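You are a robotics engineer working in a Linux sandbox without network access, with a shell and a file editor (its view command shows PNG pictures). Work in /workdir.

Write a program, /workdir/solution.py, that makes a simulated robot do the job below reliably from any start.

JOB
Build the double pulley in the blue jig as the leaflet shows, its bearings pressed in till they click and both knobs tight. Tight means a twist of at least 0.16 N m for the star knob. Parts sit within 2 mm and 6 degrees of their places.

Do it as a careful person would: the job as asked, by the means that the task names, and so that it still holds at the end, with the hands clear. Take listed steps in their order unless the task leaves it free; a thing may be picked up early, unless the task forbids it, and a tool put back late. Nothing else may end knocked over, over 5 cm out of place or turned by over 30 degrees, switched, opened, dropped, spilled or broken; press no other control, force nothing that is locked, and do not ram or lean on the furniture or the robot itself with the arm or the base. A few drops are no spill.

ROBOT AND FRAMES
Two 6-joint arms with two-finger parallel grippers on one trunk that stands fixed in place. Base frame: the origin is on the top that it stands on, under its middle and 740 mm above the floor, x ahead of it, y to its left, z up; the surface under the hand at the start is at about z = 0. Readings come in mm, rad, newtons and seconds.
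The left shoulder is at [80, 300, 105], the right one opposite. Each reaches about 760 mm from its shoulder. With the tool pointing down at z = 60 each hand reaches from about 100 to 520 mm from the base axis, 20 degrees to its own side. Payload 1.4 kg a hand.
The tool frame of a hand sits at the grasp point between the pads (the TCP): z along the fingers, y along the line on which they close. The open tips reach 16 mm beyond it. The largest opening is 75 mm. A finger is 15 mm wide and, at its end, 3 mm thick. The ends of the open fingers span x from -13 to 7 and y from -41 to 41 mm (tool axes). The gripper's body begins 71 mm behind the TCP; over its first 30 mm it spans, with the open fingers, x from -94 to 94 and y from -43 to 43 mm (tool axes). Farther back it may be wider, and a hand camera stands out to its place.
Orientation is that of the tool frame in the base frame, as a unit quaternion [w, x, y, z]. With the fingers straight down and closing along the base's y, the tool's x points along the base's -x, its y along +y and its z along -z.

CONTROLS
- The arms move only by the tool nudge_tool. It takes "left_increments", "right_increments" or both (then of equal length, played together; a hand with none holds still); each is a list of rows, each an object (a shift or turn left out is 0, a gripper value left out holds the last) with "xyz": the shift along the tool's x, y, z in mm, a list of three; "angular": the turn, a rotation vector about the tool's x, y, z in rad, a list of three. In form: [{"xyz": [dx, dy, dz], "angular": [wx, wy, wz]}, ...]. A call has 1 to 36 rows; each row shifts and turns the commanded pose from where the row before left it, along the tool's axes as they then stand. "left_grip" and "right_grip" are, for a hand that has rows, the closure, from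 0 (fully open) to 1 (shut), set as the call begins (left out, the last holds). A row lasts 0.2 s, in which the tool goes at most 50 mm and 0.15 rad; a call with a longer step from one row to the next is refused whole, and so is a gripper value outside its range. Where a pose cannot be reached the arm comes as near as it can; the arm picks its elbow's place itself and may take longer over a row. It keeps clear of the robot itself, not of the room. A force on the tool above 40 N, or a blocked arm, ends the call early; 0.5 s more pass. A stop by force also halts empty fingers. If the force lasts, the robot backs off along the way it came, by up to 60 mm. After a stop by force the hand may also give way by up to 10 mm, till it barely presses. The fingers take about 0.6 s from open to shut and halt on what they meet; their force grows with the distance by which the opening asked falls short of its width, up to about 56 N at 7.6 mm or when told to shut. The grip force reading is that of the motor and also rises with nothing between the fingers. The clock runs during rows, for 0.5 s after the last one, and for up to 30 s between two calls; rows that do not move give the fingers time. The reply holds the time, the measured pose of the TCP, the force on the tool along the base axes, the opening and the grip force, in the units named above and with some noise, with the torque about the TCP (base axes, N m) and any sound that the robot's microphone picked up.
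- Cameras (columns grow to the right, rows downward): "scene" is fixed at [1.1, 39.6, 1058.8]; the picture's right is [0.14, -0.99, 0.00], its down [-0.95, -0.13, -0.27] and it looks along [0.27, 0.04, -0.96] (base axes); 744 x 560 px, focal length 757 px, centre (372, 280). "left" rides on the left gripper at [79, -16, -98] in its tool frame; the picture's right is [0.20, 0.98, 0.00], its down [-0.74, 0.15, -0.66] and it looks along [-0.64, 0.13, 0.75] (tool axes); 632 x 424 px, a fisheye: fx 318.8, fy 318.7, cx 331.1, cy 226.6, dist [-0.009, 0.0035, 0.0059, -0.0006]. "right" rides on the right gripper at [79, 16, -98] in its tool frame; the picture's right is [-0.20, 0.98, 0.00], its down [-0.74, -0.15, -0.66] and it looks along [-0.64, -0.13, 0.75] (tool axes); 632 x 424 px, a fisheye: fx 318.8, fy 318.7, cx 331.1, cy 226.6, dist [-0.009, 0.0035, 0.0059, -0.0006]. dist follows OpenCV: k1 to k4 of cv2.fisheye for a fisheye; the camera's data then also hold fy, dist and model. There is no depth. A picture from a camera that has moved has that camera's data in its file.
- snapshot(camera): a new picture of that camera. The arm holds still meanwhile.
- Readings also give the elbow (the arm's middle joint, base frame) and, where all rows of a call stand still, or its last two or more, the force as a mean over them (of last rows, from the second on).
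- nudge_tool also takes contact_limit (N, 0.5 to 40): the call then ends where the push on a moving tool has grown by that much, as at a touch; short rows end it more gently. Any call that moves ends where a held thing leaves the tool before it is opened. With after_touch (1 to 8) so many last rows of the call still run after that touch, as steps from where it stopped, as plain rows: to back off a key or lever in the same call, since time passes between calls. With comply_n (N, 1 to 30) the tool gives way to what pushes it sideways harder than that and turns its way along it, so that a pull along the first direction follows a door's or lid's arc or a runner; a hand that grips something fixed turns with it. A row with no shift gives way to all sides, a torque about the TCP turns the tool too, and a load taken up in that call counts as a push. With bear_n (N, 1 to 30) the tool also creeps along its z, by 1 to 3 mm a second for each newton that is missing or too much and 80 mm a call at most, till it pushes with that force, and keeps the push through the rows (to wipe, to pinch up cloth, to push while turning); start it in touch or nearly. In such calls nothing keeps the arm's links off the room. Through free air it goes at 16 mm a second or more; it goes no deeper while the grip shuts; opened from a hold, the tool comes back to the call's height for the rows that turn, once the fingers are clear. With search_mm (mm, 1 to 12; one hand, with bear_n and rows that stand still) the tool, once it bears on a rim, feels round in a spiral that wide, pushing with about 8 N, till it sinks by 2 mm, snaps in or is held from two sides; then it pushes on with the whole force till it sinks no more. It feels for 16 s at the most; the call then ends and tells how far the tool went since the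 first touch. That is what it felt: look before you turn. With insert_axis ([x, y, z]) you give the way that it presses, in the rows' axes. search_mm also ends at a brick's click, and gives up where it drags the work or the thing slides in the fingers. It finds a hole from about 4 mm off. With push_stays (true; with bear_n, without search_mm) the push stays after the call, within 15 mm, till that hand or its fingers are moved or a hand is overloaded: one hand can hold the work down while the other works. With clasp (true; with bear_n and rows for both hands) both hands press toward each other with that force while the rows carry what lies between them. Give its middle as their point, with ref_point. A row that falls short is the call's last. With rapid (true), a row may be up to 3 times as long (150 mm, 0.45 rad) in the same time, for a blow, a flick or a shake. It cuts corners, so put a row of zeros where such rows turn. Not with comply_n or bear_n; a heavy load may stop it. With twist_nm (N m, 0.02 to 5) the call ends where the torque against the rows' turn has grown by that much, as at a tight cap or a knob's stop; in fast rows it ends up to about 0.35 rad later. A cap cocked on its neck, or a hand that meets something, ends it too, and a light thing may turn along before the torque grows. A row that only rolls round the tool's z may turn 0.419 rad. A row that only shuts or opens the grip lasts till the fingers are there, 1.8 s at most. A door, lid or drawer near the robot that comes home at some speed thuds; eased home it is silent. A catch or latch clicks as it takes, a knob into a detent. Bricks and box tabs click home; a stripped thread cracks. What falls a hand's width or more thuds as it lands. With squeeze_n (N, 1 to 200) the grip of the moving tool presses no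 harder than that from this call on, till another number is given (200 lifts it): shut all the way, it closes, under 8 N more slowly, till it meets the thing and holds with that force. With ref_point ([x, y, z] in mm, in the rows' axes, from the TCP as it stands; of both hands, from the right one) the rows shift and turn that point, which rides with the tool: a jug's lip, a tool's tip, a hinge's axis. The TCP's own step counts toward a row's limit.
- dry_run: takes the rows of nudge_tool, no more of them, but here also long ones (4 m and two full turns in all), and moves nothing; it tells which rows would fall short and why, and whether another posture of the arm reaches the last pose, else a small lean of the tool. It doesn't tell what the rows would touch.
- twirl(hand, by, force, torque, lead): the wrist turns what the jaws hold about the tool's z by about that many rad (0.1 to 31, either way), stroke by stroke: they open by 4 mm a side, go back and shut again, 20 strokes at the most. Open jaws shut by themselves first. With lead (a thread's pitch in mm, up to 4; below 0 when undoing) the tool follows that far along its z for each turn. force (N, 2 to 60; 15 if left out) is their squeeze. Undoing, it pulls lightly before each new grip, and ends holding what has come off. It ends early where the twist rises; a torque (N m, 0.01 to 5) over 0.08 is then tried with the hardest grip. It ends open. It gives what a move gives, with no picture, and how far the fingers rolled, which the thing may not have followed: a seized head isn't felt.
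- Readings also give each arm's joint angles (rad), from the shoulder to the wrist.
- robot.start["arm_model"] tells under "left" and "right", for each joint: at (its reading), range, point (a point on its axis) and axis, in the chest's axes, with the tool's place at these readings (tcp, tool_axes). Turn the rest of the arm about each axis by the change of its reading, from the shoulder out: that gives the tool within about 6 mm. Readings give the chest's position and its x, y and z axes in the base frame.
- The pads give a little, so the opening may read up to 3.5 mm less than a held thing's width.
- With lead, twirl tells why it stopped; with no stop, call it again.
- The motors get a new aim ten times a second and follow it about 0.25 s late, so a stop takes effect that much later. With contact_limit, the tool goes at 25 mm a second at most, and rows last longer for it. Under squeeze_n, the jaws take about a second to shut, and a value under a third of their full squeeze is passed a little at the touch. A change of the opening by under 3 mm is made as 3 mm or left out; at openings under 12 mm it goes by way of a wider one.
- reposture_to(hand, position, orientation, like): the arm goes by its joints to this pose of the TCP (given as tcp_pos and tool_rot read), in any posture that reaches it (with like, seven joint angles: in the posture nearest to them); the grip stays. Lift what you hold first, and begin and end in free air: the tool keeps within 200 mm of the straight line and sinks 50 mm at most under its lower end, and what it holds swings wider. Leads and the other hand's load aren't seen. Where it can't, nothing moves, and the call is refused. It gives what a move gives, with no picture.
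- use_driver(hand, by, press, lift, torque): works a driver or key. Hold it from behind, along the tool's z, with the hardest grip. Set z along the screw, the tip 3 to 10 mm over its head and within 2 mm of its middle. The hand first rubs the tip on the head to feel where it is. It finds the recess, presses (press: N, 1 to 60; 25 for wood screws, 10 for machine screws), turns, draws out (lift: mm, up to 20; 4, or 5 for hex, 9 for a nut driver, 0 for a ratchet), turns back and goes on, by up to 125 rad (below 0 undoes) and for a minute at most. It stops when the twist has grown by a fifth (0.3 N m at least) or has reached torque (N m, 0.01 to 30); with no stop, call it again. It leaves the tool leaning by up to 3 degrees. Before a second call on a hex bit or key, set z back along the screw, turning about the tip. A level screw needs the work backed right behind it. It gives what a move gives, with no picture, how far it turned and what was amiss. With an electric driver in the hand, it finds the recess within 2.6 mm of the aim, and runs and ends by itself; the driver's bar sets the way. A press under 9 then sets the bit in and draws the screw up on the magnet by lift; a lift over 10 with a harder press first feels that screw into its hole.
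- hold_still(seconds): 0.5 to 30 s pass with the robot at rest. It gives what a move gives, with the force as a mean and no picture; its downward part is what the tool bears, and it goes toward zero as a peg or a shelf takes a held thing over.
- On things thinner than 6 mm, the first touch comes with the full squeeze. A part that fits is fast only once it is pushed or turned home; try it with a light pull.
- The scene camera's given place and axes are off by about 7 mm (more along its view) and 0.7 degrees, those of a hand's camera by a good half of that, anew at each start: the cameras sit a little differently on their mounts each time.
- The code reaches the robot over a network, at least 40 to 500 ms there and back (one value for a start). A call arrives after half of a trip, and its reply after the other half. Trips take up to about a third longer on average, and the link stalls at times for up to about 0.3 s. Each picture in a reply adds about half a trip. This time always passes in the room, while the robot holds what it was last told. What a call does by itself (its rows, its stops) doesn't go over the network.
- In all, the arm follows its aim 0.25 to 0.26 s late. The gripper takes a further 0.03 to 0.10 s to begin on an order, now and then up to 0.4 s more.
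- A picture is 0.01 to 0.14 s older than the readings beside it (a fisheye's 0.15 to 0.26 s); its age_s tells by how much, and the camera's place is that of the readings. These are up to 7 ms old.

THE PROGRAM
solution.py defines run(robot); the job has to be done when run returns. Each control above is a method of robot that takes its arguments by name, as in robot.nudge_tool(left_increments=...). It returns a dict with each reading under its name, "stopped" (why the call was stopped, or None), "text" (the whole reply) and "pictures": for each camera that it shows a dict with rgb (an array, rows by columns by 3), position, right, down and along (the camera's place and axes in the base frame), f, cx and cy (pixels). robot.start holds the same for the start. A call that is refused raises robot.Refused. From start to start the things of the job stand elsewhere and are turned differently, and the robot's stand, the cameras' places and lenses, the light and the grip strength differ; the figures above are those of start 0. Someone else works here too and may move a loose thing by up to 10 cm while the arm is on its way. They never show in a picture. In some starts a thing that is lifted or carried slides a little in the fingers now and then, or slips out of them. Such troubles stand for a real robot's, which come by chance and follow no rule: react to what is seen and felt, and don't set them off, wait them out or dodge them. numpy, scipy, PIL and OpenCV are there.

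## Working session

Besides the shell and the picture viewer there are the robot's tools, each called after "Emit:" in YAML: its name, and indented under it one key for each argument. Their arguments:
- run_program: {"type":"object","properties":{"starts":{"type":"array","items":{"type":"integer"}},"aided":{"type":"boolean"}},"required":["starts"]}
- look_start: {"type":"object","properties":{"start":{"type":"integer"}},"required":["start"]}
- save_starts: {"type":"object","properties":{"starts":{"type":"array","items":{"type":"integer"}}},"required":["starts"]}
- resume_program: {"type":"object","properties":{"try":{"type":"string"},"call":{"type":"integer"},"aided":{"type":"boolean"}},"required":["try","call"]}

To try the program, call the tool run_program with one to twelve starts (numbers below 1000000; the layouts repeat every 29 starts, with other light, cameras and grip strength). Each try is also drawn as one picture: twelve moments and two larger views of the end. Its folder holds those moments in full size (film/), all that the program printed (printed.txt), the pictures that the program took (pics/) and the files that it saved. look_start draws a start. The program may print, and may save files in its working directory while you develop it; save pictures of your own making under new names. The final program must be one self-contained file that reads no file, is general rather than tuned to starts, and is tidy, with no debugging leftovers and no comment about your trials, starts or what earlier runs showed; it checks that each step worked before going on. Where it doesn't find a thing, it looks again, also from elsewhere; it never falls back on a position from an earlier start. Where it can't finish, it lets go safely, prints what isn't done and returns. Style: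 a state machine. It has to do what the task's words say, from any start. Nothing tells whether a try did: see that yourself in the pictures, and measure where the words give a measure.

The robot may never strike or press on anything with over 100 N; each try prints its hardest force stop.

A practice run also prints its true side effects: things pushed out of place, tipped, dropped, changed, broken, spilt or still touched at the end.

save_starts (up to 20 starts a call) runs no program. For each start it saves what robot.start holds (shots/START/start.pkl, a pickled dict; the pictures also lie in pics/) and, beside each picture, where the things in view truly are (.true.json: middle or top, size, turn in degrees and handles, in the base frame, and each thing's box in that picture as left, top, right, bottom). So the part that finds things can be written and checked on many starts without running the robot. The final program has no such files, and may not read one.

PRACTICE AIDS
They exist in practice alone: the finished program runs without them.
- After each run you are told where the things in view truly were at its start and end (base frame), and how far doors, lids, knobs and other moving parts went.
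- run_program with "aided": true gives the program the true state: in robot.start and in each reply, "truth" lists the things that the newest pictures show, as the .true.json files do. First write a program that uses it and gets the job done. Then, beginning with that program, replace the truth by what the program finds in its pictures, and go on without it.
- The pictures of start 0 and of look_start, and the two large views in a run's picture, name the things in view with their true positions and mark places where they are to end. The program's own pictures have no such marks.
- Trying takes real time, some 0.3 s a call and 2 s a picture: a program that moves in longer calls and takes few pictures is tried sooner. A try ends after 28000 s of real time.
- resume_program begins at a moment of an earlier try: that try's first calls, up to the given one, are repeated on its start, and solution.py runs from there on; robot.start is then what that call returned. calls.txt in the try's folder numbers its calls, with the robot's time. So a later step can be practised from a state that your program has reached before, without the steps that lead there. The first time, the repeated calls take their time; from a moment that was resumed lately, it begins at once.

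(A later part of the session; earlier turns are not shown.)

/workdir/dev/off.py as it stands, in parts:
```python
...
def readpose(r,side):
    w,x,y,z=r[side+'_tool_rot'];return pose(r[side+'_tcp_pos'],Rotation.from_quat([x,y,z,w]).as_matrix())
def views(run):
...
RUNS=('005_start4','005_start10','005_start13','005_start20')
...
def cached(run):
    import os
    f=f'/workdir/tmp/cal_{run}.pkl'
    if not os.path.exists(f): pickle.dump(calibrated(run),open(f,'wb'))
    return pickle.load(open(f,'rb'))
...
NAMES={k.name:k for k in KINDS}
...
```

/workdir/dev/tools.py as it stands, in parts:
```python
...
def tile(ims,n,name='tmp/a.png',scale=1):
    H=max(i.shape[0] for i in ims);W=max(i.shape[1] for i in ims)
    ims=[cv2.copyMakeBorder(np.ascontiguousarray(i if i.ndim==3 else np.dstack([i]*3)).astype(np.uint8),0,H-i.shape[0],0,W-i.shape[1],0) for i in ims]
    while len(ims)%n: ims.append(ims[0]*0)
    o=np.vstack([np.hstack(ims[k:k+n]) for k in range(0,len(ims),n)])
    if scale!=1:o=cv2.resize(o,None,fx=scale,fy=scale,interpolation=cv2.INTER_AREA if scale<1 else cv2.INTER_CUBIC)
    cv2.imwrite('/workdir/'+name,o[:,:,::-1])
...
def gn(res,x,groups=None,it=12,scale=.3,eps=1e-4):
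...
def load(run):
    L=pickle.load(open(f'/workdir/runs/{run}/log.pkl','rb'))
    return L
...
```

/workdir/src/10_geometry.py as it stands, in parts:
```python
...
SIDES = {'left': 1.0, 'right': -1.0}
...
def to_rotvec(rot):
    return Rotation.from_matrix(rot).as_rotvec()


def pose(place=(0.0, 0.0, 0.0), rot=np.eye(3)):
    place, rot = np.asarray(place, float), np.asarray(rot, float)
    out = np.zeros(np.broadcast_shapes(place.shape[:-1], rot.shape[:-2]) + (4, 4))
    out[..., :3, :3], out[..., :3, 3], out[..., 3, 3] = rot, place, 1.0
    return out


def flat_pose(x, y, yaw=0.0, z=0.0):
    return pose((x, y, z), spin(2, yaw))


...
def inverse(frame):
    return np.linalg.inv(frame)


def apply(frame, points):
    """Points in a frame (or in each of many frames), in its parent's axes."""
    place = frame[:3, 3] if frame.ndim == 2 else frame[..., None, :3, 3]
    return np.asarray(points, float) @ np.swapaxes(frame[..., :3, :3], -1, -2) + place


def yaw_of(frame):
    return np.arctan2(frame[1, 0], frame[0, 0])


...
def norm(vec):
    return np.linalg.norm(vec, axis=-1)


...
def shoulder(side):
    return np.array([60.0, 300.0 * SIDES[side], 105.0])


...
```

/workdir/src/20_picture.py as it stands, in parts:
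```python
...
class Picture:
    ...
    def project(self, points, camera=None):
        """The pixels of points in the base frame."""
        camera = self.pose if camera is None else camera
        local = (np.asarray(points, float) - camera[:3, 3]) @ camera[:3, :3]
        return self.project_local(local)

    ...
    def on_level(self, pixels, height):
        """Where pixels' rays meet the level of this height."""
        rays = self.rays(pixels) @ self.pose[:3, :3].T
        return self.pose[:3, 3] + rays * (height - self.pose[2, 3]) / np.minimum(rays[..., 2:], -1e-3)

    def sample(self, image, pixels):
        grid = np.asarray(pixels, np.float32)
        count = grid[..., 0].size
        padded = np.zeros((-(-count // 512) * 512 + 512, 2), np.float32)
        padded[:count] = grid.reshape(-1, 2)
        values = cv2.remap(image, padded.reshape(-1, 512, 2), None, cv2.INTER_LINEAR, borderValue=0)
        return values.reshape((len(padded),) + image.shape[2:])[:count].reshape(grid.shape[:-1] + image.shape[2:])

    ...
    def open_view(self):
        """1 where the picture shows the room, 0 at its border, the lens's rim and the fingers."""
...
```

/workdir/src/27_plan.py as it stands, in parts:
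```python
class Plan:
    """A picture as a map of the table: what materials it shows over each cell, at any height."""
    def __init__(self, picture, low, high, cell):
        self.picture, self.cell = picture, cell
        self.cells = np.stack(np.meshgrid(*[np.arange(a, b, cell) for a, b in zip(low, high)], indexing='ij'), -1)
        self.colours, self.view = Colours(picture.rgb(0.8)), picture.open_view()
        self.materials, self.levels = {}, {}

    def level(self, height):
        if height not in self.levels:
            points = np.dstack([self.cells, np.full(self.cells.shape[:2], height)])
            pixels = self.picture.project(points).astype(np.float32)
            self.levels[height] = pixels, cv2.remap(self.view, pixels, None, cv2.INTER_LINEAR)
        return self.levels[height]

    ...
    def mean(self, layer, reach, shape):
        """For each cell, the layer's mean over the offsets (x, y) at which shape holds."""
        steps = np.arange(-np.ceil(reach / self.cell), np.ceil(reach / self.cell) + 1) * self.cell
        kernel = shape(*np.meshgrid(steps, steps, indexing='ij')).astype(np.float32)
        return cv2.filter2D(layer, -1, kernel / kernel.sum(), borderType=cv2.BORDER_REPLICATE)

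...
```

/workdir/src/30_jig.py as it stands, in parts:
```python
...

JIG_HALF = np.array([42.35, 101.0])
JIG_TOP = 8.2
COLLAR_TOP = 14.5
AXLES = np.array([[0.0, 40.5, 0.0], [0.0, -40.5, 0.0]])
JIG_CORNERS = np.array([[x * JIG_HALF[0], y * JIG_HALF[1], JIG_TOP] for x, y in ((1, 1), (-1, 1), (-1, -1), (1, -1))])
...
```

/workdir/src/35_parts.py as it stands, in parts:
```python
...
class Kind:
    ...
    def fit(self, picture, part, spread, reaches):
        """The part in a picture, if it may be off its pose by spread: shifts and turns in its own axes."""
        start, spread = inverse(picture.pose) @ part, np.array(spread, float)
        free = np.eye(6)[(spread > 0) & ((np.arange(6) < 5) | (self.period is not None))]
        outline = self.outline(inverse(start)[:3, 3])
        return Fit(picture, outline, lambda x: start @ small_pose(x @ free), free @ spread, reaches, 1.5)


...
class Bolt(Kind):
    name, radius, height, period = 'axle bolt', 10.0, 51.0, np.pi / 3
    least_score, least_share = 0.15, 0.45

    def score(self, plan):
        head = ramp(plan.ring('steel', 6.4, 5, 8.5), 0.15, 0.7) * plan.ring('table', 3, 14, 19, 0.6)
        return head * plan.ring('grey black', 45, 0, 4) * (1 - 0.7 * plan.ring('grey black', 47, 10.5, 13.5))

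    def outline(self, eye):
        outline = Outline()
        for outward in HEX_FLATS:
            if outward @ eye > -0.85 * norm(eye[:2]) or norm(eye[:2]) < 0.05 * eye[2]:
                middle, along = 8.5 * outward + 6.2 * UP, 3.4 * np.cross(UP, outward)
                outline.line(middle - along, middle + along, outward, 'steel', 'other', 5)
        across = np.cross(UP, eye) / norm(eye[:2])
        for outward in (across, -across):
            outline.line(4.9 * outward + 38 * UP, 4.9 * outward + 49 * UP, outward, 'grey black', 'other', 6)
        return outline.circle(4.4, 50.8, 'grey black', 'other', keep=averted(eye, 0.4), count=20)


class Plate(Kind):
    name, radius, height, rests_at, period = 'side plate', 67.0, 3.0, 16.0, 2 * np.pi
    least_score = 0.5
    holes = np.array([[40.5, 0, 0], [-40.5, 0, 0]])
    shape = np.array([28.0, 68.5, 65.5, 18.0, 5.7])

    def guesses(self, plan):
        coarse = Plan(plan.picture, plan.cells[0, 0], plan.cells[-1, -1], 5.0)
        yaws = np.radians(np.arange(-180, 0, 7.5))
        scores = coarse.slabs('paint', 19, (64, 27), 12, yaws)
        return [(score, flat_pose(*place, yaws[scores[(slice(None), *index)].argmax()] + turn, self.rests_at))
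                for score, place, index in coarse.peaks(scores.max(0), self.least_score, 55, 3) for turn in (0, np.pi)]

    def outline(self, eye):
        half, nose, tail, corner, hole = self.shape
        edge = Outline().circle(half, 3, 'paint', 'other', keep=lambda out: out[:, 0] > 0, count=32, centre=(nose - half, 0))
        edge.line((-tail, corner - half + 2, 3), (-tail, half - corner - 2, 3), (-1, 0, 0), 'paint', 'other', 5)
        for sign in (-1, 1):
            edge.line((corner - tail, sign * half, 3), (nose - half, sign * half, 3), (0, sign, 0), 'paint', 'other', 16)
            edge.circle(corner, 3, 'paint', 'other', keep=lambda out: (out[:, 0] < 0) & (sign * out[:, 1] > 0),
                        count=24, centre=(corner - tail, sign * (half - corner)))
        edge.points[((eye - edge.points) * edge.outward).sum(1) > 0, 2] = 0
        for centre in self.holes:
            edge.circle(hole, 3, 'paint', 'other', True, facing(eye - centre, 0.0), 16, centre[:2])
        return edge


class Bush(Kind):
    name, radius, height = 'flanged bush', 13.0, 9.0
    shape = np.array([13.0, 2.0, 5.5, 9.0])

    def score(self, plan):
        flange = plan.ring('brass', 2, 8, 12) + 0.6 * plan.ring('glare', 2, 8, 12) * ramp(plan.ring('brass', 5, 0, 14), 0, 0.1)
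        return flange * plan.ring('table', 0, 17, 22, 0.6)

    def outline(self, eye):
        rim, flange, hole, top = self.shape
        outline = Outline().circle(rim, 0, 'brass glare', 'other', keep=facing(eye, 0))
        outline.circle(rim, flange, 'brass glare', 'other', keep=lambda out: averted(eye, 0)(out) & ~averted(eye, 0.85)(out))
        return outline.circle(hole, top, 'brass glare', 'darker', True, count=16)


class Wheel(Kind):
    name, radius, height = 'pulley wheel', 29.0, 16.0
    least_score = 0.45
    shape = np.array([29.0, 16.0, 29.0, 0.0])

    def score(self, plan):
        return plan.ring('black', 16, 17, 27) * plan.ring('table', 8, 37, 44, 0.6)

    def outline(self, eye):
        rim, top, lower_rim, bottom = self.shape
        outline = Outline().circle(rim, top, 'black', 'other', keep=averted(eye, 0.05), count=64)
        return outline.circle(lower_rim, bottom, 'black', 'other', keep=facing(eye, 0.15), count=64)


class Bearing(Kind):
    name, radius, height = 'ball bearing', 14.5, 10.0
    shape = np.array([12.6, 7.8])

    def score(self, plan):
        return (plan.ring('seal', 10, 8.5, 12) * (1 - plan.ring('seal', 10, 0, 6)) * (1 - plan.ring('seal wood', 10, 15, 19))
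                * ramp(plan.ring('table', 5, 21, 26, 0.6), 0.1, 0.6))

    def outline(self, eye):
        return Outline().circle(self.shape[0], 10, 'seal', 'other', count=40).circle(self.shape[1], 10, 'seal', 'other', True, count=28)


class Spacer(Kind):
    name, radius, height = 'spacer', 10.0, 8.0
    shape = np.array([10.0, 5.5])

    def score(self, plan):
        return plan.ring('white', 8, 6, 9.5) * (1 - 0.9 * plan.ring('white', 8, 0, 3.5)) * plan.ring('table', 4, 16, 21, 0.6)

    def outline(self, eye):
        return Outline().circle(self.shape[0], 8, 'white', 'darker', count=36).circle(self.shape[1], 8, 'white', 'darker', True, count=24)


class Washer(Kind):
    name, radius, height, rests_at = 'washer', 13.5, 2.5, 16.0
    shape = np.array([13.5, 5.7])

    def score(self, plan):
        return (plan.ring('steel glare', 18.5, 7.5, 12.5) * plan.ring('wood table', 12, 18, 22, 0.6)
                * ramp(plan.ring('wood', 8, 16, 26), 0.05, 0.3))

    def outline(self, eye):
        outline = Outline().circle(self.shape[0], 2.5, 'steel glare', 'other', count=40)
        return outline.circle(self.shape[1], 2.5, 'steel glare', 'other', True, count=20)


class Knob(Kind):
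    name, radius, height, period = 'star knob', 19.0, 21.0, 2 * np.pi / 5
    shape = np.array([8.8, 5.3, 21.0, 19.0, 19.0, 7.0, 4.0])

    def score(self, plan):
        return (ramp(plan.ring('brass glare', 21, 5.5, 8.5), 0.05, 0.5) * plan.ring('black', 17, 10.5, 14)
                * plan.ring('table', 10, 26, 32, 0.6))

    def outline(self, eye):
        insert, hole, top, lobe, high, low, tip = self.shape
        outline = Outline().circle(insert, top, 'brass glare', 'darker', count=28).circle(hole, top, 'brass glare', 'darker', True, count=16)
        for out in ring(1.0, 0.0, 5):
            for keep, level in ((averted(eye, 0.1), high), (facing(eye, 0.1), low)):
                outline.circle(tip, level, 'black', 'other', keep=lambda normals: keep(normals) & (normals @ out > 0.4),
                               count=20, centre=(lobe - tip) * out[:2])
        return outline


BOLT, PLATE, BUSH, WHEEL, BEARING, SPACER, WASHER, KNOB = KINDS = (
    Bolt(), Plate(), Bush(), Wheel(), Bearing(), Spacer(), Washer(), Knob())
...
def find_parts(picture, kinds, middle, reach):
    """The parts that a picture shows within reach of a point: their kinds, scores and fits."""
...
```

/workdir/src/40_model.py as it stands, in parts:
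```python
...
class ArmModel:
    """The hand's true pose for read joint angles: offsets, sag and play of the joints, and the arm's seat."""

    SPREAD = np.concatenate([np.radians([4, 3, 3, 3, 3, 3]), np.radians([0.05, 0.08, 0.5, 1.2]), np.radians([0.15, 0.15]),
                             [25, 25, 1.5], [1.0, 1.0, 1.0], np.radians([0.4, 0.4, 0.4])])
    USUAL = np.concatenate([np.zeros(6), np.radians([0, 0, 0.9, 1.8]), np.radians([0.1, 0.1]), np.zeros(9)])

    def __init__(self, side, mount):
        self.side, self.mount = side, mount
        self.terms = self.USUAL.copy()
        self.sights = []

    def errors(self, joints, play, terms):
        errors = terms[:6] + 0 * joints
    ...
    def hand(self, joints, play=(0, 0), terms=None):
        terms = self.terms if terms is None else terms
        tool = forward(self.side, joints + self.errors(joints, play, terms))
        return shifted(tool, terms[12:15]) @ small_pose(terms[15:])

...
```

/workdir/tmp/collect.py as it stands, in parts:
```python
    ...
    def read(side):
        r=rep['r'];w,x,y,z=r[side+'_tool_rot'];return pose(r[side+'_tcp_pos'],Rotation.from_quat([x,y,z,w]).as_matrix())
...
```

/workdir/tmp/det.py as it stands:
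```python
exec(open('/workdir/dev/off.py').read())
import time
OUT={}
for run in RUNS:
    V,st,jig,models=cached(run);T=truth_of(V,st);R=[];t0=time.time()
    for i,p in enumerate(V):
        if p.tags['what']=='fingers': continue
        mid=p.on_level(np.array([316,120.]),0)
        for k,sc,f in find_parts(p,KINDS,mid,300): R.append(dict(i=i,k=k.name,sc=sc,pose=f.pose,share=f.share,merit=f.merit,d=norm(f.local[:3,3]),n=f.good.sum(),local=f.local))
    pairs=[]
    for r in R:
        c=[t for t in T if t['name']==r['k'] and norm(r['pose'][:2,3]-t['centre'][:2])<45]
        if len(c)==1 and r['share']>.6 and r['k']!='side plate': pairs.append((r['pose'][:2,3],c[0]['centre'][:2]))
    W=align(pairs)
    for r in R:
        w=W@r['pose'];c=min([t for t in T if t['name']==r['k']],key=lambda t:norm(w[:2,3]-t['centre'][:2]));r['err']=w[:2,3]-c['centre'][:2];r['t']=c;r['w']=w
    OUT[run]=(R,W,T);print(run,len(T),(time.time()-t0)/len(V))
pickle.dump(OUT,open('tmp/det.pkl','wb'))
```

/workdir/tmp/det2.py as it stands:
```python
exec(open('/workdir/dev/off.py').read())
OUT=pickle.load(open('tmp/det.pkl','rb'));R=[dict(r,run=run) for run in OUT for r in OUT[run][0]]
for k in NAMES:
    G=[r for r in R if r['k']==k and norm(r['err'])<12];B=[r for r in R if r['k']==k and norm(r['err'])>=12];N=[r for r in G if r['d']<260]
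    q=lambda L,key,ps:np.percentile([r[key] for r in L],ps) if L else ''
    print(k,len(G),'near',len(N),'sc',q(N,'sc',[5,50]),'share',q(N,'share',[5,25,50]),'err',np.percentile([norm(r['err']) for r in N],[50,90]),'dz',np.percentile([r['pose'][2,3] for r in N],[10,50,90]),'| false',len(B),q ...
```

View /workdir/tmp/a.png

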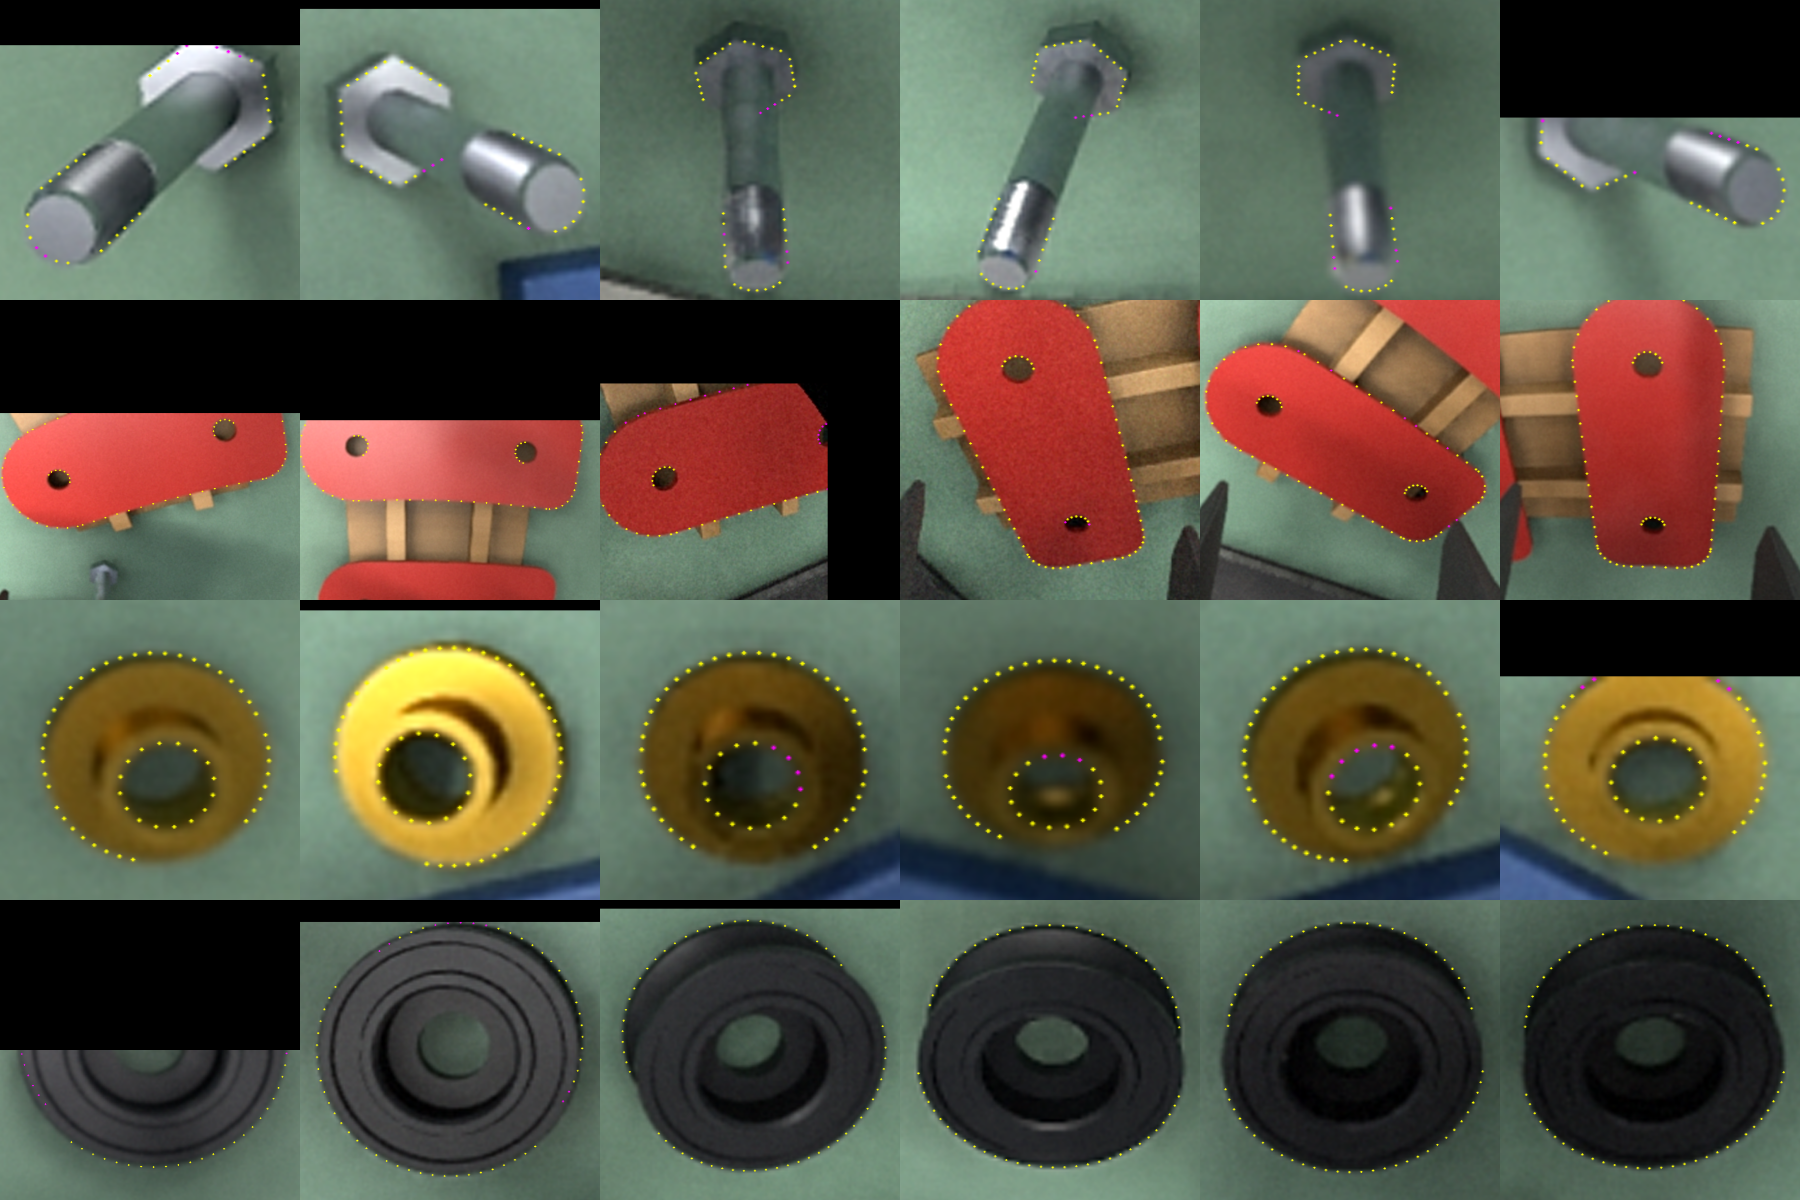

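View /workdir/tmp/b.png

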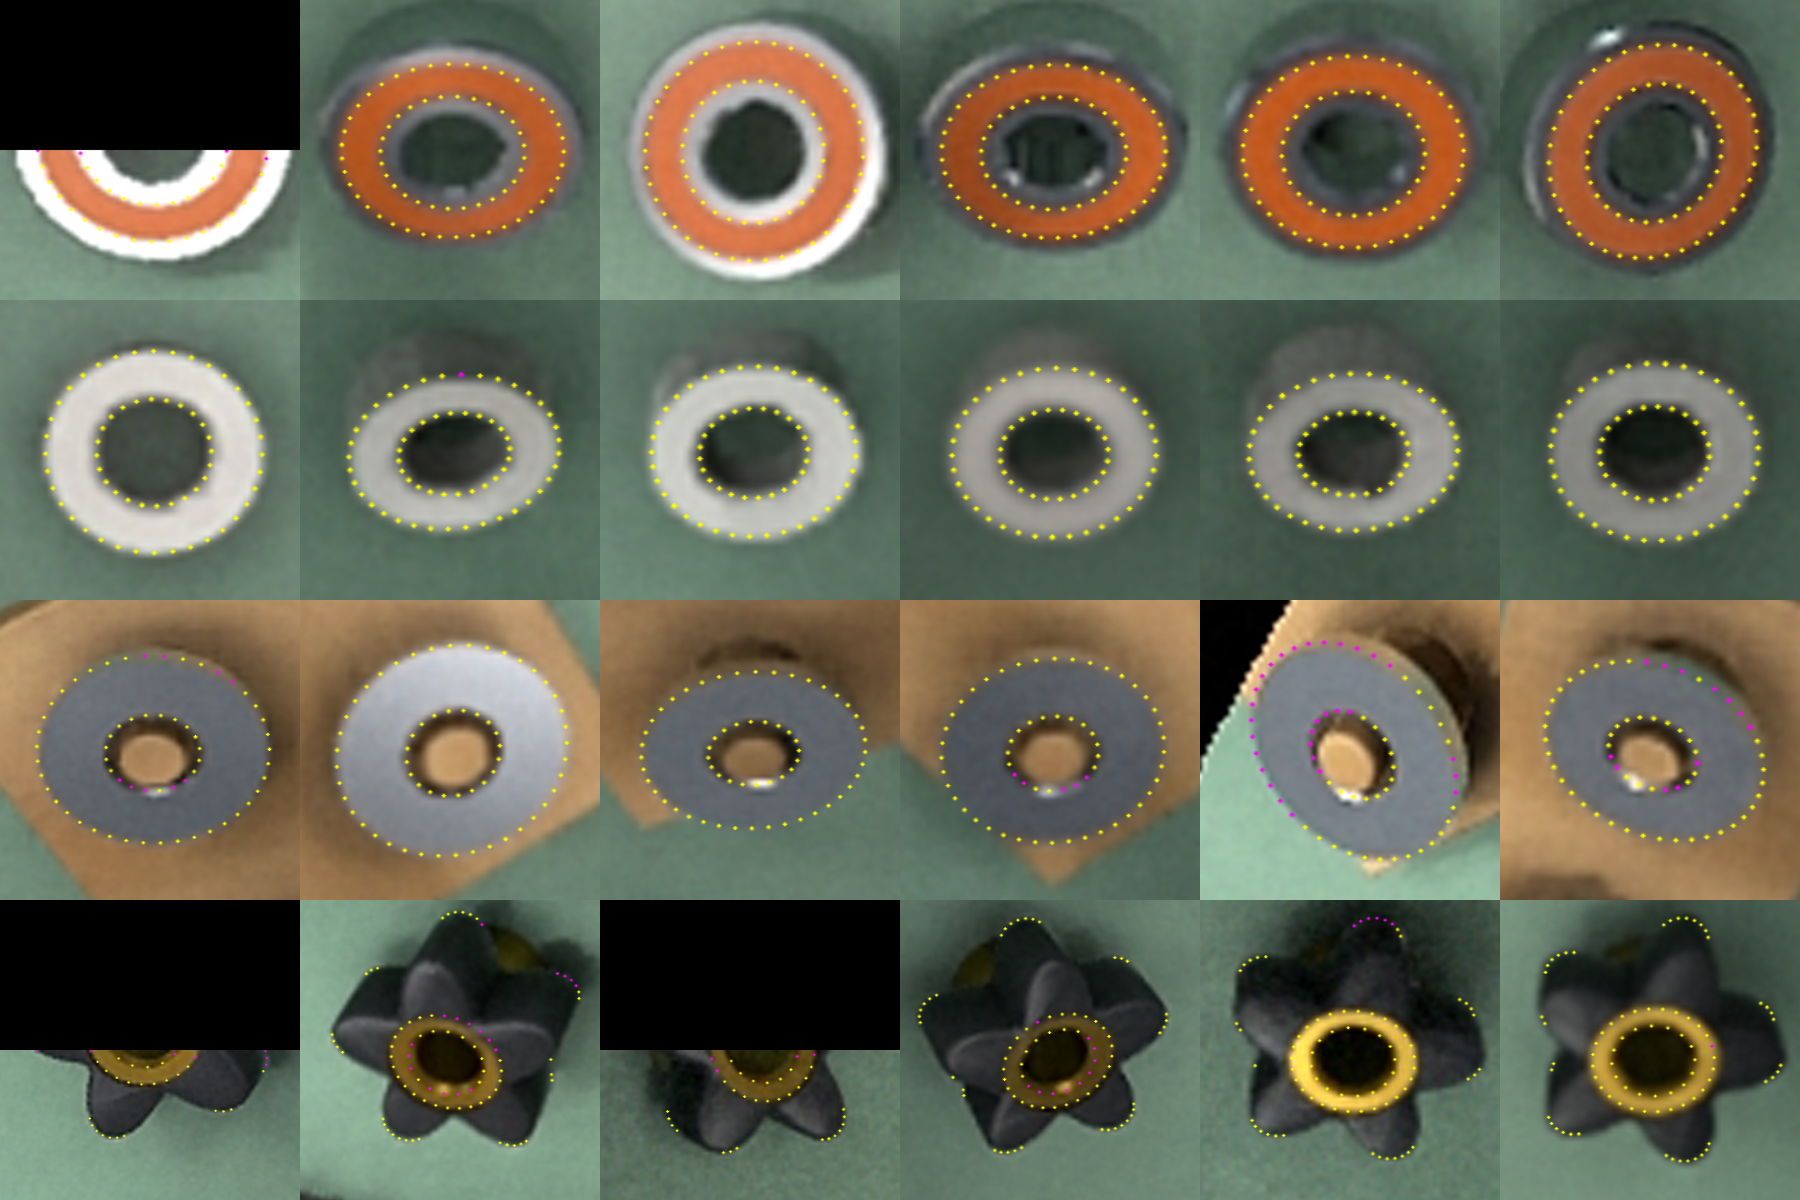

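```bash
cd /workdir; python - <<'E'
s=open('/workdir/src/30_jig.py').read()
s=s.replace("[42.35, 101.0]","[41.95, 100.0]").replace("JIG_TOP = 8.2","JIG_TOP = 8.1").replace("COLLAR_TOP = 14.5","COLLAR_TOP = 14.4").replace("40.5","40.0").replace("15.15","15.0")
open('/workdir/src/30_jig.py','w').write(s)
s=open('/workdir/src/35_parts.py').read()
s=s.replace("40.5","40.0").replace("[28.0, 68.5, 65.5, 18.0, 5.7]","[27.8, 67.8, 67.8, 14.0, 5.4]").replace("[13.0, 2.0, 5.5, 9.0]","[13.0, 2.5, 5.4, 8.5]").replace("[29.0, 16.0, 29.0, 0.0]","[29.0, 16.0, 29.0, 1.0]").replace("[12.6, 7.8]","[12.35, 8.0]").replace("[10.0, 5.5]","[10.0, 5.3]").replace("[13.5, 5.7]","[13.4, 5.4]").replace("[8.8, 5.3, 21.0, 19.0, 19.0, 7.0, 4.0]","[8.8, 6.0, 20.5, 18.4, 20.0, 8.0, 3.8]")
open('/workdir/src/35_parts.py','w').write(s)
E
rm tmp/cal_*; python tmp/det.py >/dev/null; python tmp/det2.py; cat > tmp/v2.py <<'E'
exec(open('/workdir/dev/off.py').read())
OUT=pickle.load(open('tmp/det.pkl','rb'))
# joint model test: jig corners (with scale) + parts at their true places
for run in RUNS:
    V,st,jig,models=cached(run);R,W,T=OUT[run]
    for s,m in models.items():
        J=[p for p in V if p.side==s and p.fit is not None]
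        Q=[r for r in R if V[r['i']].side==s and norm(r['err'])<12 and r['share']>.6 and r['d']<330 and r['k'] not in('side plate','axle bolt')]
        jj=np.array([p.joints for p in J]);jp=np.array([p.play for p in J]);seen=np.array([apply(p.fit.local,JIG_CORNERS) for p in J]);seen/=norm(seen)[...,None]
        qj=np.array([V[r['i']].joints for r in Q]);qp=np.array([V[r['i']].play for r in Q])
        top=np.array([NAMES[r['k']].height*.7 for r in Q]);qs=np.array([apply(r['local'],[0,0,h]) for r,h in zip(Q,top)]);qs/=norm(qs)[:,None]
        X=np.array([[*r['t']['centre'][:2],NAMES[r['k']].rests_at+h] for r,h in zip(Q,top)]);n=len(m.SPREAD)
        def res(x):
            t=m.USUAL+x[:n]*m.SPREAD;jg=W@jig@flat_pose(x[n],x[n+1],x[n+2]/100)
            l=apply(inverse(m.hand(jj,jp,t)@m.mount),apply(jg,JIG_CORNERS*(1+x[n+3]/100)))
            q=apply(inverse(m.hand(qj,qp,t)@m.mount),X[:,None])[:,0]
            return np.r_[((l/norm(l)[...,None]-seen)/.003).ravel(),((q/norm(q)[:,None]-qs)/.003).ravel(),x[:n]]
        x,r,sd=gn(res,np.r_[(m.terms-m.USUAL)/m.SPREAD,0,0,0,0],it=6,scale=3);t=m.USUAL+x[:n]*m.SPREAD
        print(run,s,len(Q),'scale%',x[-1].round(2),sd[-1].round(2),'res',r[:seen.size].std().round(2),r[seen.size:-n].std().round(2),np.degrees(t[6:12]),t[12:18],np.degrees(t[18:]))
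E
python tmp/v2.py
```

```text
axle bolt 134 near 35 sc [0.36 0.78] share [0.7  0.78 0.85] err [1.49 2.85] dz [-0.22  0.02  0.18] | false 607 [0.33 0.95] [0.31 0.43 0.71]
side plate 97 near 28 sc [0.64 0.87] share [0.79 0.89 0.97] err [1.64 2.74] dz [14.53 15.6  16.91] | false 30 [0.52 0.7 ] [0.24 0.38 0.44]
flanged bush 195 near 52 sc [0.49 0.84] share [0.68 0.91 0.95] err [0.96 1.8 ] dz [-0.32 -0.11 -0.01] | false 541 [0.36 0.61] [0.   0.   0.54]
pulley wheel 157 near 34 sc [0.49 0.95] share [0.71 0.92 1.  ] err [1.36 2.23] dz [-2.57 -0.51  0.06] | false 189 [0.53 0.7 ] [0.13 0.28 0.42]
ball bearing 123 near 39 sc [0.38 0.88] share [0.81 0.98 1.  ] err [1.51 3.33] dz [-0.59 -0.06  0.14] | false 1 [0.27 0.27] [0.44 0.44 0.44]
spacer 171 near 40 sc [0.27 0.93] share [0.43 0.9  1.  ] err [1.4  2.91] dz [-0.19 -0.06  0.07] | false 254 [0.29 0.82] [0.25 0.43 0.75]
washer 74 near 29 sc [0.43 0.88] share [0.66 0.83 0.9 ] err [2.21 4.91] dz [15.7  15.89 16.06] | false 34 [0.3  0.52] [0.14 0.25 0.37]
star knob 214 near 63 sc [0.32 0.76] share [0.56 0.71 0.82] err [1.59 2.63] dz [-0.55 -0.09  0.09] | false 4 [0.29 0.34] [0.23 0.32 0.33]
005_start4 left 44 scale% -0.07 0.18 res 0.38 0.73 [ 0.07 -0.02  0.76  1.93  0.1   0.05] [12.77  0.66 -0.14 -1.06  0.37  0.21] [-0.46 -0.2  -0.06]
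005_start4 right 116 scale% 0.59 0.16 res 0.54 0.76 [ 0.07 -0.07  0.96  2.49  0.1  -0.02] [17.41 -0.18  0.6  -0.56  0.69 -0.39] [ 0.18 -0.13 -0.12]
005_start10 left 58 scale% 0.26 0.15 res 0.45 0.62 [ 0.02 -0.04  0.96  1.34  0.1  -0.03] [22.76  1.65  0.01 -0.12 -0.33 -0.04] [-0.06 -0.34  0.05]
005_start10 right 65 scale% 0.66 0.2 res 0.71 1.21 [ 0.05 -0.01  0.27  1.62  0.1   0.11] [-18.87  -2.92   3.18  -0.62   0.33  -1.  ] [ 0.19  0.07 -0.01]
005_start13 left 53 scale% -0.12 0.19 res 0.24 0.66 [ 0.03  0.01  0.78  1.49  0.1  -0.03] [-3.89 -1.13  0.19  0.    0.27 -0.3 ] [ 0.07 -0.51 -0.05]
005_start13 right 101 scale% 0.56 0.18 res 0.53 0.91 [ 0.03 -0.01  0.5   3.01  0.08 -0.02] [-1.42 -0.77  4.28 -0.22  0.51 -1.28] [ 0.31  0.14 -0.05]
005_start20 left 51 scale% 0.15 0.15 res 0.44 0.83 [ 0.01 -0.02  0.61  2.13  0.11 -0.02] [-11.36   1.52   1.66   0.03  -0.05  -0.88] [-0.24 -0.83  0.04]
005_start20 right 90 scale% 0.23 0.18 res 0.64 0.83 [ 0.11 -0.13  0.69  3.05  0.12  0.05] [-8.92 -0.66  1.61 -1.33  0.13 -0.92] [ 0.26  0.02 -0.02]
```

```bash
cd /workdir; cat > tmp/v.py <<'E'
exec(open('/workdir/dev/off.py').read())
L=load('005_start13')
np.set_printoptions(precision=6)
for e in L[9:13]:
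    r=e['reply'];print(e['name'],{k:v for k,v in r.items() if k.startswith('left') or k in('t','stopped')})
    for c,p in r['pictures'].items(): print({k:v for k,v in p.items() if k!='png'})
print(L[9]['reply']['text']);print(L[10]['reply']['text'])
V,st=views('005_start13');np.set_printoptions(precision=2)
D=np.array([np.r_[(d:=inverse(readpose(p.rep,p.side))@p.read@inverse(p.mount))[:3,3],1000*to_rotvec(d[:3,:3])] for p in V if p.side=='left'])
print(D.mean(0),D.std(0))
E
python tmp/v.py
```

```text
nudge_tool {'stopped': None, 't': 15.6, 'left_tcp_pos': [348.0, 141.2, 139.9], 'left_tool_rot': [-0.002, 0.891, 0.453, 0.001], 'left_wrist_force': [-2.5, 0.3, -0.7], 'left_ft_torque': [0.03, -0.02, 0.01], 'left_gripper_width': 75.0, 'left_gripper_force': 0.1, 'left_joint angles': [0.641, 0.209, 0.0, 1.534, 1.4, 1.574, -1.56], 'left_elbow': [119.9, 255.1, 363.0], "left joints allow a turn about the tool's z of": [0.349, -3.84]}
snapshot {'stopped': None}
{'position': array([380.4, 213.7, 238.7]), 'right': array([ 0.9109, -0.4127, -0.0018]), 'down': array([-0.3111, -0.6896,  0.654 ]), 'along': array([-0.2712, -0.5951, -0.7564]), 'f': 318.8, 'cx': 331.1, 'cy': 226.6, 'fy': 318.7, 'dist': array([-0.009 ,  0.0035,  0.0059, -0.0006]), 'model': 'fisheye', 'age_s': 0.227}
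nudge_tool {'stopped': None, 't': 22.4, 'left_tcp_pos': [366.0, 428.1, 140.7], 'left_tool_rot': [-0.001, 0.782, -0.623, 0.001], 'left_wrist_force': [-1.6, -0.7, -1.0], 'left_ft_torque': [-0.01, -0.02, -0.02], 'left_gripper_width': 75.0, 'left_gripper_force': 0.2, 'left_joint angles': [-0.525, 0.267, 0.0, 1.459, 1.412, 1.569, 1.271], 'left_elbow': [138.1, 345.0, 359.8], "left joints allow a turn about the tool's z of": [3.491, -0.698]}
snapshot {'stopped': None}
{'position': array([399. , 355.8, 238.9]), 'right': array([-0.9093, -0.4162, -0.0026]), 'down': array([-0.3157,  0.6855,  0.6561]), 'along': array([-0.2713,  0.5974, -0.7547]), 'f': 318.8, 'cx': 331.1, 'cy': 226.6, 'fy': 318.7, 'dist': array([-0.009 ,  0.0035,  0.0059, -0.0006]), 'model': 'fisheye', 'age_s': 0.224}
t: 15.6
left_tcp_pos: [348.0, 141.2, 139.9]
left_tool_rot: [-0.002, 0.891, 0.453, 0.001]
left_wrist_force: [-2.5, 0.3, -0.7]
left_ft_torque: [0.03, -0.02, 0.01]
left_gripper_width: 75.0
left_gripper_force: 0.1
left_joint angles: [0.641, 0.209, 0.0, 1.534, 1.4, 1.574, -1.56]
left_elbow: [119.9, 255.1, 363.0]
right_tcp_pos: [397.7, -297.5, 130.6]
right_tool_rot: [-0.001, 0.001, 1.0, 0.002]
right_wrist_force: [-0.4, -0.2, -0.7]
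right_ft_torque: [-0.02, 0.02, 0.01]
right_gripper_width: 75.0
right_gripper_force: 0.1
right_joint angles: [0.005, 0.435, 0.0, 1.272, 1.436, 1.567, 0.005]
right_elbow: [190.8, -299.2, 344.9]
left joints allow a turn about the tool's z of: [0.349, -3.84]
chest position: [-0.1, 0.1, 105.0]
chest axes: [[1.0, 0.0, 0.0], [0.0, 1.0, 0.0], [0.0, 0.0, 1.0]]
taken
[-0.31  0.05 -0.04 -0.81 -0.58 -0.49] [0.16 0.12 0.19 0.8  0.89 0.72]
```

```bash
cd /workdir; sed -i 's/np.radians(\[0, 0, 0.9, 1.8\]), np.radians(\[0.1, 0.1\]), np.zeros(9)\])/np.radians([0, 0, 0.75, 2.2]), np.radians([0.1, 0.03]), np.zeros(9)])/' src/40_model.py
cat > src/50_room.py <<'E'
# ----------------------------------------------------------------------------
# The room: what lies where, and how near a hand would come to it.
# ----------------------------------------------------------------------------

LEAFLET_HALF, LEAFLET_SLOPE, LEAFLET_LENGTH = 210.0, np.radians(60), 297.0


def hand_points(opening):
    """Points on the lower side of the fingers, the gripper, its camera and the wrist."""
    points = [(x, sign * (opening / 2 + y), z) for sign in (-1, 1)
              for z, far, thick in ((16, -6.4, 2.8), (4, -16, 5), (-11, -29, 7.6), (-24, -41, 13), (-37, -52, 18), (-55, -52, 25))
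              for x in np.linspace(6.4, far, 3) for y in (0, thick)]
    points += [(x, y, z) for x in (-94, -60, -20, 20, 60, 94) for y in (-43, 0, 43) for z in (-71, -101)]
    points += [(x, y, z) for x in (-92, -44, 4) for y in (-48, 0, 48) for z in (-160, -240)]
    return np.array(points)


class Thing:
    """A part that lies loose, or seems to."""

    def __init__(self, kind, where):
        self.kind, self.pose = kind, where
        self.belief = self.quality = 0.0
        self.failures = 0


class Room:
    """A map of the table in the base frame, built up from the hands' pictures."""

    CELL, LOW, HIGH = 4.0, np.array([-160.0, -800.0]), np.array([880.0, 800.0])
    MARGINS = ((2, 8.0), (7, 1.0), (14, 0.3), (24, 0.1))

    def __init__(self):
        self.cells = Plan.grid(self.LOW, self.HIGH, self.CELL)
        self.flat, self.bare, self.white, self.seen, self.searched = np.zeros((5,) + self.cells.shape[:2], np.float32)
        self.jig = self.leaflet = None
        self.things = []
        self.columns = [JIG_TOP, JIG_TOP]

    def add_ground(self, picture):
        plan, eye = Plan(picture, self.LOW, self.HIGH, self.CELL), picture.pose[:3, 3]
        near = norm(self.cells - eye[:2]) < 2.2 * eye[2]
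        seen = near * plan.level(0)[1]
        self.seen += seen
        self.bare += seen * plan.layer('table', 0, 0)
        self.white += seen * plan.layer('white', 3, 0)
        self.flat = np.maximum(self.flat, near * plan.layer('table wood jig paint', 0, 0))
        return plan

    def find_leaflet(self, plan):
        """Places the leaflet where white begins behind bare table, beyond the jig; returns how well it fits."""
        bare, white = ((layer + 0.1) / (self.seen + 0.3) for layer in (self.bare, self.white))
        local = apply(inverse(self.jig), np.dstack([self.cells, 0 * self.seen]))
        behind, best = (np.abs(local[..., 0] - 200) < 100) & (np.abs(local[..., 1]) < 120), (0.0, None)
        for yaw in yaw_of(self.jig) + np.radians(np.arange(-15, 16, 1.5)):
            def strip(layer, near, far, inner, outer):
                def shape(x, y):
                    ahead, aside = x * np.cos(yaw) + y * np.sin(yaw), np.abs(y * np.cos(yaw) - x * np.sin(yaw))
                    return (ahead > near) & (ahead < far) & (aside >= inner) & (aside < outer)
                return plan.mean(layer, outer + 20, shape)
            score = (strip(white, 2, 16, 0, LEAFLET_HALF) * strip(bare, -16, -2, 0, LEAFLET_HALF) * behind
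                     * (1 - 0.3 * strip(white, 2, 16, LEAFLET_HALF + 5, LEAFLET_HALF + 40)))
            if score.max() > best[0]:
                best = score.max(), flat_pose(*self.cells[np.unravel_index(score.argmax(), score.shape)], yaw)
        self.leaflet = best[1]
        return best[0]

    def on_leaflet(self, place, margin=0.0):
        local = apply(inverse(self.leaflet), place)
        return (local[..., 0] > -margin) & (np.abs(local[..., 1]) < LEAFLET_HALF + margin)

    def in_jig(self, place, margin=0.0):
        return (np.abs(apply(inverse(self.jig), place)[..., :2]) < JIG_HALF + margin).all(-1)

    def add_parts(self, picture, middle=None, reach=280, kinds=KINDS):
        """Notes the loose parts that a picture shows."""
        eye = picture.pose[:3, 3]
        middle = picture.on_level(picture.centre * [1, 0.5], 0) if middle is None else middle
        for kind, score, fit in find_parts(picture, kinds, middle, reach):
            place, distance = fit.pose[:3, 3], norm(fit.local[:3, 3])
            if fit.share < kind.least_share or distance > 400 or self.on_leaflet(place) or self.in_jig(place):
                continue
            thing = next((thing for thing in self.things if thing.kind is kind
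                          and norm(thing.pose[:2, 3] - place[:2]) < 14), None)
            if thing is None:
                thing = Thing(kind, fit.pose)
                self.things.append(thing)
            quality = fit.merit * min(1.0, score / 0.6) * min(1.0, 260 / distance) ** 2
            thing.belief += quality
            if quality > thing.quality:
                thing.quality, thing.pose = quality, flat_pose(*place[:2], yaw_of(fit.pose), kind.rests_at)
        if kinds is KINDS:
            inside = cv2.erode(picture.open_view(), np.ones((31, 31)), borderValue=0)
            pixels = picture.project(np.dstack([self.cells, 10 + 0 * self.seen]))
            self.searched += picture.sample(inside, pixels) * (norm(self.cells - eye[:2]) < min(250, 1.15 * eye[2]))

    def loose(self, kind):
        """The parts of a kind that are believed in, the surest first."""
        sure = [thing for thing in self.things if thing.kind is kind and thing.belief > 0.45 and not any(
            other.belief > thing.belief and norm(other.pose[:2, 3] - thing.pose[:2, 3]) < 18 for other in self.things)]
        return sorted(sure, key=lambda thing: -thing.belief)

    def heights(self, without=None, open_axles=()):
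        """Maps of how high things stand, widened by each of the margins."""
        points = np.dstack([self.cells, 0 * self.seen])
        known, heights = np.zeros((2,) + self.seen.shape, np.float32)

        def stand(where, height):
            heights[where] = np.maximum(heights[where], height[where] if np.ndim(height) else height)

        for thing in [thing for kind in KINDS for thing in self.loose(kind)]:
            local = apply(inverse(thing.pose), points)
            gap = norm(local[..., :2]) - thing.kind.radius
            if thing.kind is PLATE:
                gap = (np.abs(local[..., :2]) - [68, 28]).max(-1)
            known[gap < 14] = 1
            if thing is not without:
                stand(gap < 0, thing.kind.rests_at + thing.kind.height)
        strange = (self.flat < 0.5) & (self.seen > 0.5) & (known == 0)
        if self.jig is not None:
            strange &= ~self.in_jig(points, 10)
            stand(self.in_jig(points), JIG_TOP)
            for index, axle in enumerate(apply(self.jig, AXLES)):
                if index not in open_axles:
                    stand(norm(self.cells - axle[:2]) < 19, self.columns[index])
        if self.leaflet is not None:
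            ahead = apply(inverse(self.leaflet), points)[..., 0]
            strange &= ~self.on_leaflet(points, 16)
            stand(self.on_leaflet(points, 6), np.minimum((ahead + 6) * np.tan(LEAFLET_SLOPE), LEAFLET_LENGTH))
        stand(cv2.morphologyEx(strange.astype(np.uint8), cv2.MORPH_OPEN, np.ones((7, 7))) > 0, 82)
        stand(norm(self.cells) < 58, 80)
        stand(norm(self.cells) < 42, 900)
        for side in SIDES:
            stand(norm(self.cells - shoulder(side)[:2]) < 55, 170)
        return np.array([cv2.dilate(heights, cv2.getStructuringElement(cv2.MORPH_ELLIPSE, (size, size)))
                         for size in [2 * int(round(margin / self.CELL)) + 1 for margin, _ in self.MARGINS]])

    def crowding(self, heights, hands, points):
        """For poses of a hand with points on it: 0 if they are well clear, 8 or more if they would touch."""
        points = apply(hands, points)
        index = np.clip(np.round((points[..., :2] - self.LOW) / self.CELL), 0, np.array(self.seen.shape) - 1).astype(int)
        under = heights[:, index[..., 0], index[..., 1]]
        return sum(cost * ((layer > 0) & (points[..., 2] < layer + margin / 2)).any(-1)
                   for layer, (margin, cost) in zip(under, self.MARGINS))


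E
python - <<'E'
s=open('/workdir/src/27_plan.py').read()
s=s.replace("""        self.cells = np.stack(np.meshgrid(*[np.arange(a, b, cell) for a, b in zip(low, high)], indexing='ij'), -1)
""","""        self.cells = self.grid(low, high, cell)
""").replace("""    def level(self, height):""","""    @staticmethod
    def grid(low, high, cell):
        return np.stack(np.meshgrid(*[np.arange(a, b, cell) for a, b in zip(low, high)], indexing='ij'), -1)

    def level(self, height):""")
open('/workdir/src/27_plan.py','w').write(s)
s=open('/workdir/src/35_parts.py').read()
s=s.replace("least_score, least_share = 0.15, 0.45","least_score, least_share = 0.25, 0.6")
open('/workdir/src/35_parts.py','w').write(s)
E
cat > tmp/v.py <<'E'
exec(open('/workdir/dev/off.py').read())
import time
OUT=pickle.load(open('tmp/det.pkl','rb'));ims=[]
for run in RUNS:
    V,st,jig,models=cached(run);R,W,T=OUT[run];room=Room();room.jig=jig
    for i,p in enumerate(V):
        if p.tags['what'] in('survey','jig'):
            plan=room.add_ground(p)
            if i==3: t=time.time();print(room.find_leaflet(plan),(inverse(jig)@room.leaflet)[:2,3],np.degrees(yaw_of(inverse(jig)@room.leaflet)).round(),time.time()-t)
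    print(room.find_leaflet(plan),(inverse(jig)@room.leaflet)[:2,3],np.degrees(yaw_of(inverse(jig)@room.leaflet)).round())
    for p in V:
        if p.tags['what'] in('survey','jig'): room.add_parts(p)
    for k in KINDS: print('  ',k.name,[(round(float(t.belief),1),int(min(norm((W@t.pose)[:2,3]-u['centre'][:2]) for u in T if u['name']==k.name))) for t in room.things if t.kind is k])
    t=time.time();H=room.heights();print(time.time()-t)
    o=np.dstack([np.clip(H[0]*2.5,0,255),room.bare/(room.seen+.1)*130,np.clip(room.searched*60,0,255)])[::-1,::-1];ims.append(o)
tile(ims,2,scale=2)
E
python tmp/v.py
```

```text
0.7962119 [166.98  37.36] -4.0 0.2811598777770996
0.94041544 [166.98  37.36] -4.0
   axle bolt [(2.7, 1), (7.0, 1)]
   side plate [(4.5, 0), (3.8, 0)]
   flanged bush [(3.0, 1), (16.4, 0)]
   pulley wheel [(6.4, 2), (3.4, 1)]
   ball bearing [(5.6, 1), (2.2, 1)]
   spacer [(11.3, 1), (7.6, 1), (0.3, 115)]
   washer [(3.1, 0), (3.6, 0)]
   star knob [(11.3, 1), (12.7, 1)]
0.10237503051757812
0.8313015 [177.35  23.03] 2.0 0.2803933620452881
0.92826635 [177.39  27.03] 2.0
   axle bolt [(8.5, 0), (1.4, 2)]
   side plate [(2.8, 2), (3.4, 2)]
   flanged bush [(8.7, 1), (14.0, 0)]
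   pulley wheel [(11.3, 1), (0.6, 1)]
   ball bearing [(3.5, 2), (2.5, 1)]
   spacer [(1.8, 127), (4.0, 1), (2.8, 2)]
   washer [(2.7, 1), (0.7, 4)]
   star knob [(12.5, 2), (7.6, 1)]
0.09345388412475586
0.7085671 [177.71 -18.61] 4.0 0.28426384925842285
0.92439646 [178.04 -50.61] 4.0
   axle bolt [(3.9, 2), (10.8, 0)]
   side plate [(2.9, 1), (3.2, 1)]
   flanged bush [(7.1, 0), (18.2, 0)]
   pulley wheel [(12.6, 0), (3.3, 1)]
   ball bearing [(8.1, 1), (2.5, 1)]
   spacer [(10.8, 1), (7.1, 0)]
   washer [(3.1, 2), (1.4, 2)]
   star knob [(2.3, 1), (10.1, 1)]
0.09597134590148926
0.7910936 [177.45 -20.2 ] -4.0 0.2632579803466797
0.9312862 [177.45 -20.2 ] -4.0
   axle bolt [(6.9, 0), (8.7, 1)]
   side plate [(3.5, 1), (3.2, 1)]
   flanged bush [(2.0, 1), (14.2, 1)]
   pulley wheel [(10.2, 0), (1.9, 2)]
   ball bearing [(15.7, 1), (1.1, 2)]
   spacer [(9.7, 1), (0.8, 251), (0.3, 97), (2.0, 0), (0.2, 162)]
   washer [(3.5, 0), (3.2, 2)]
   star knob [(9.5, 0), (5.5, 2)]
0.09601950645446777
```

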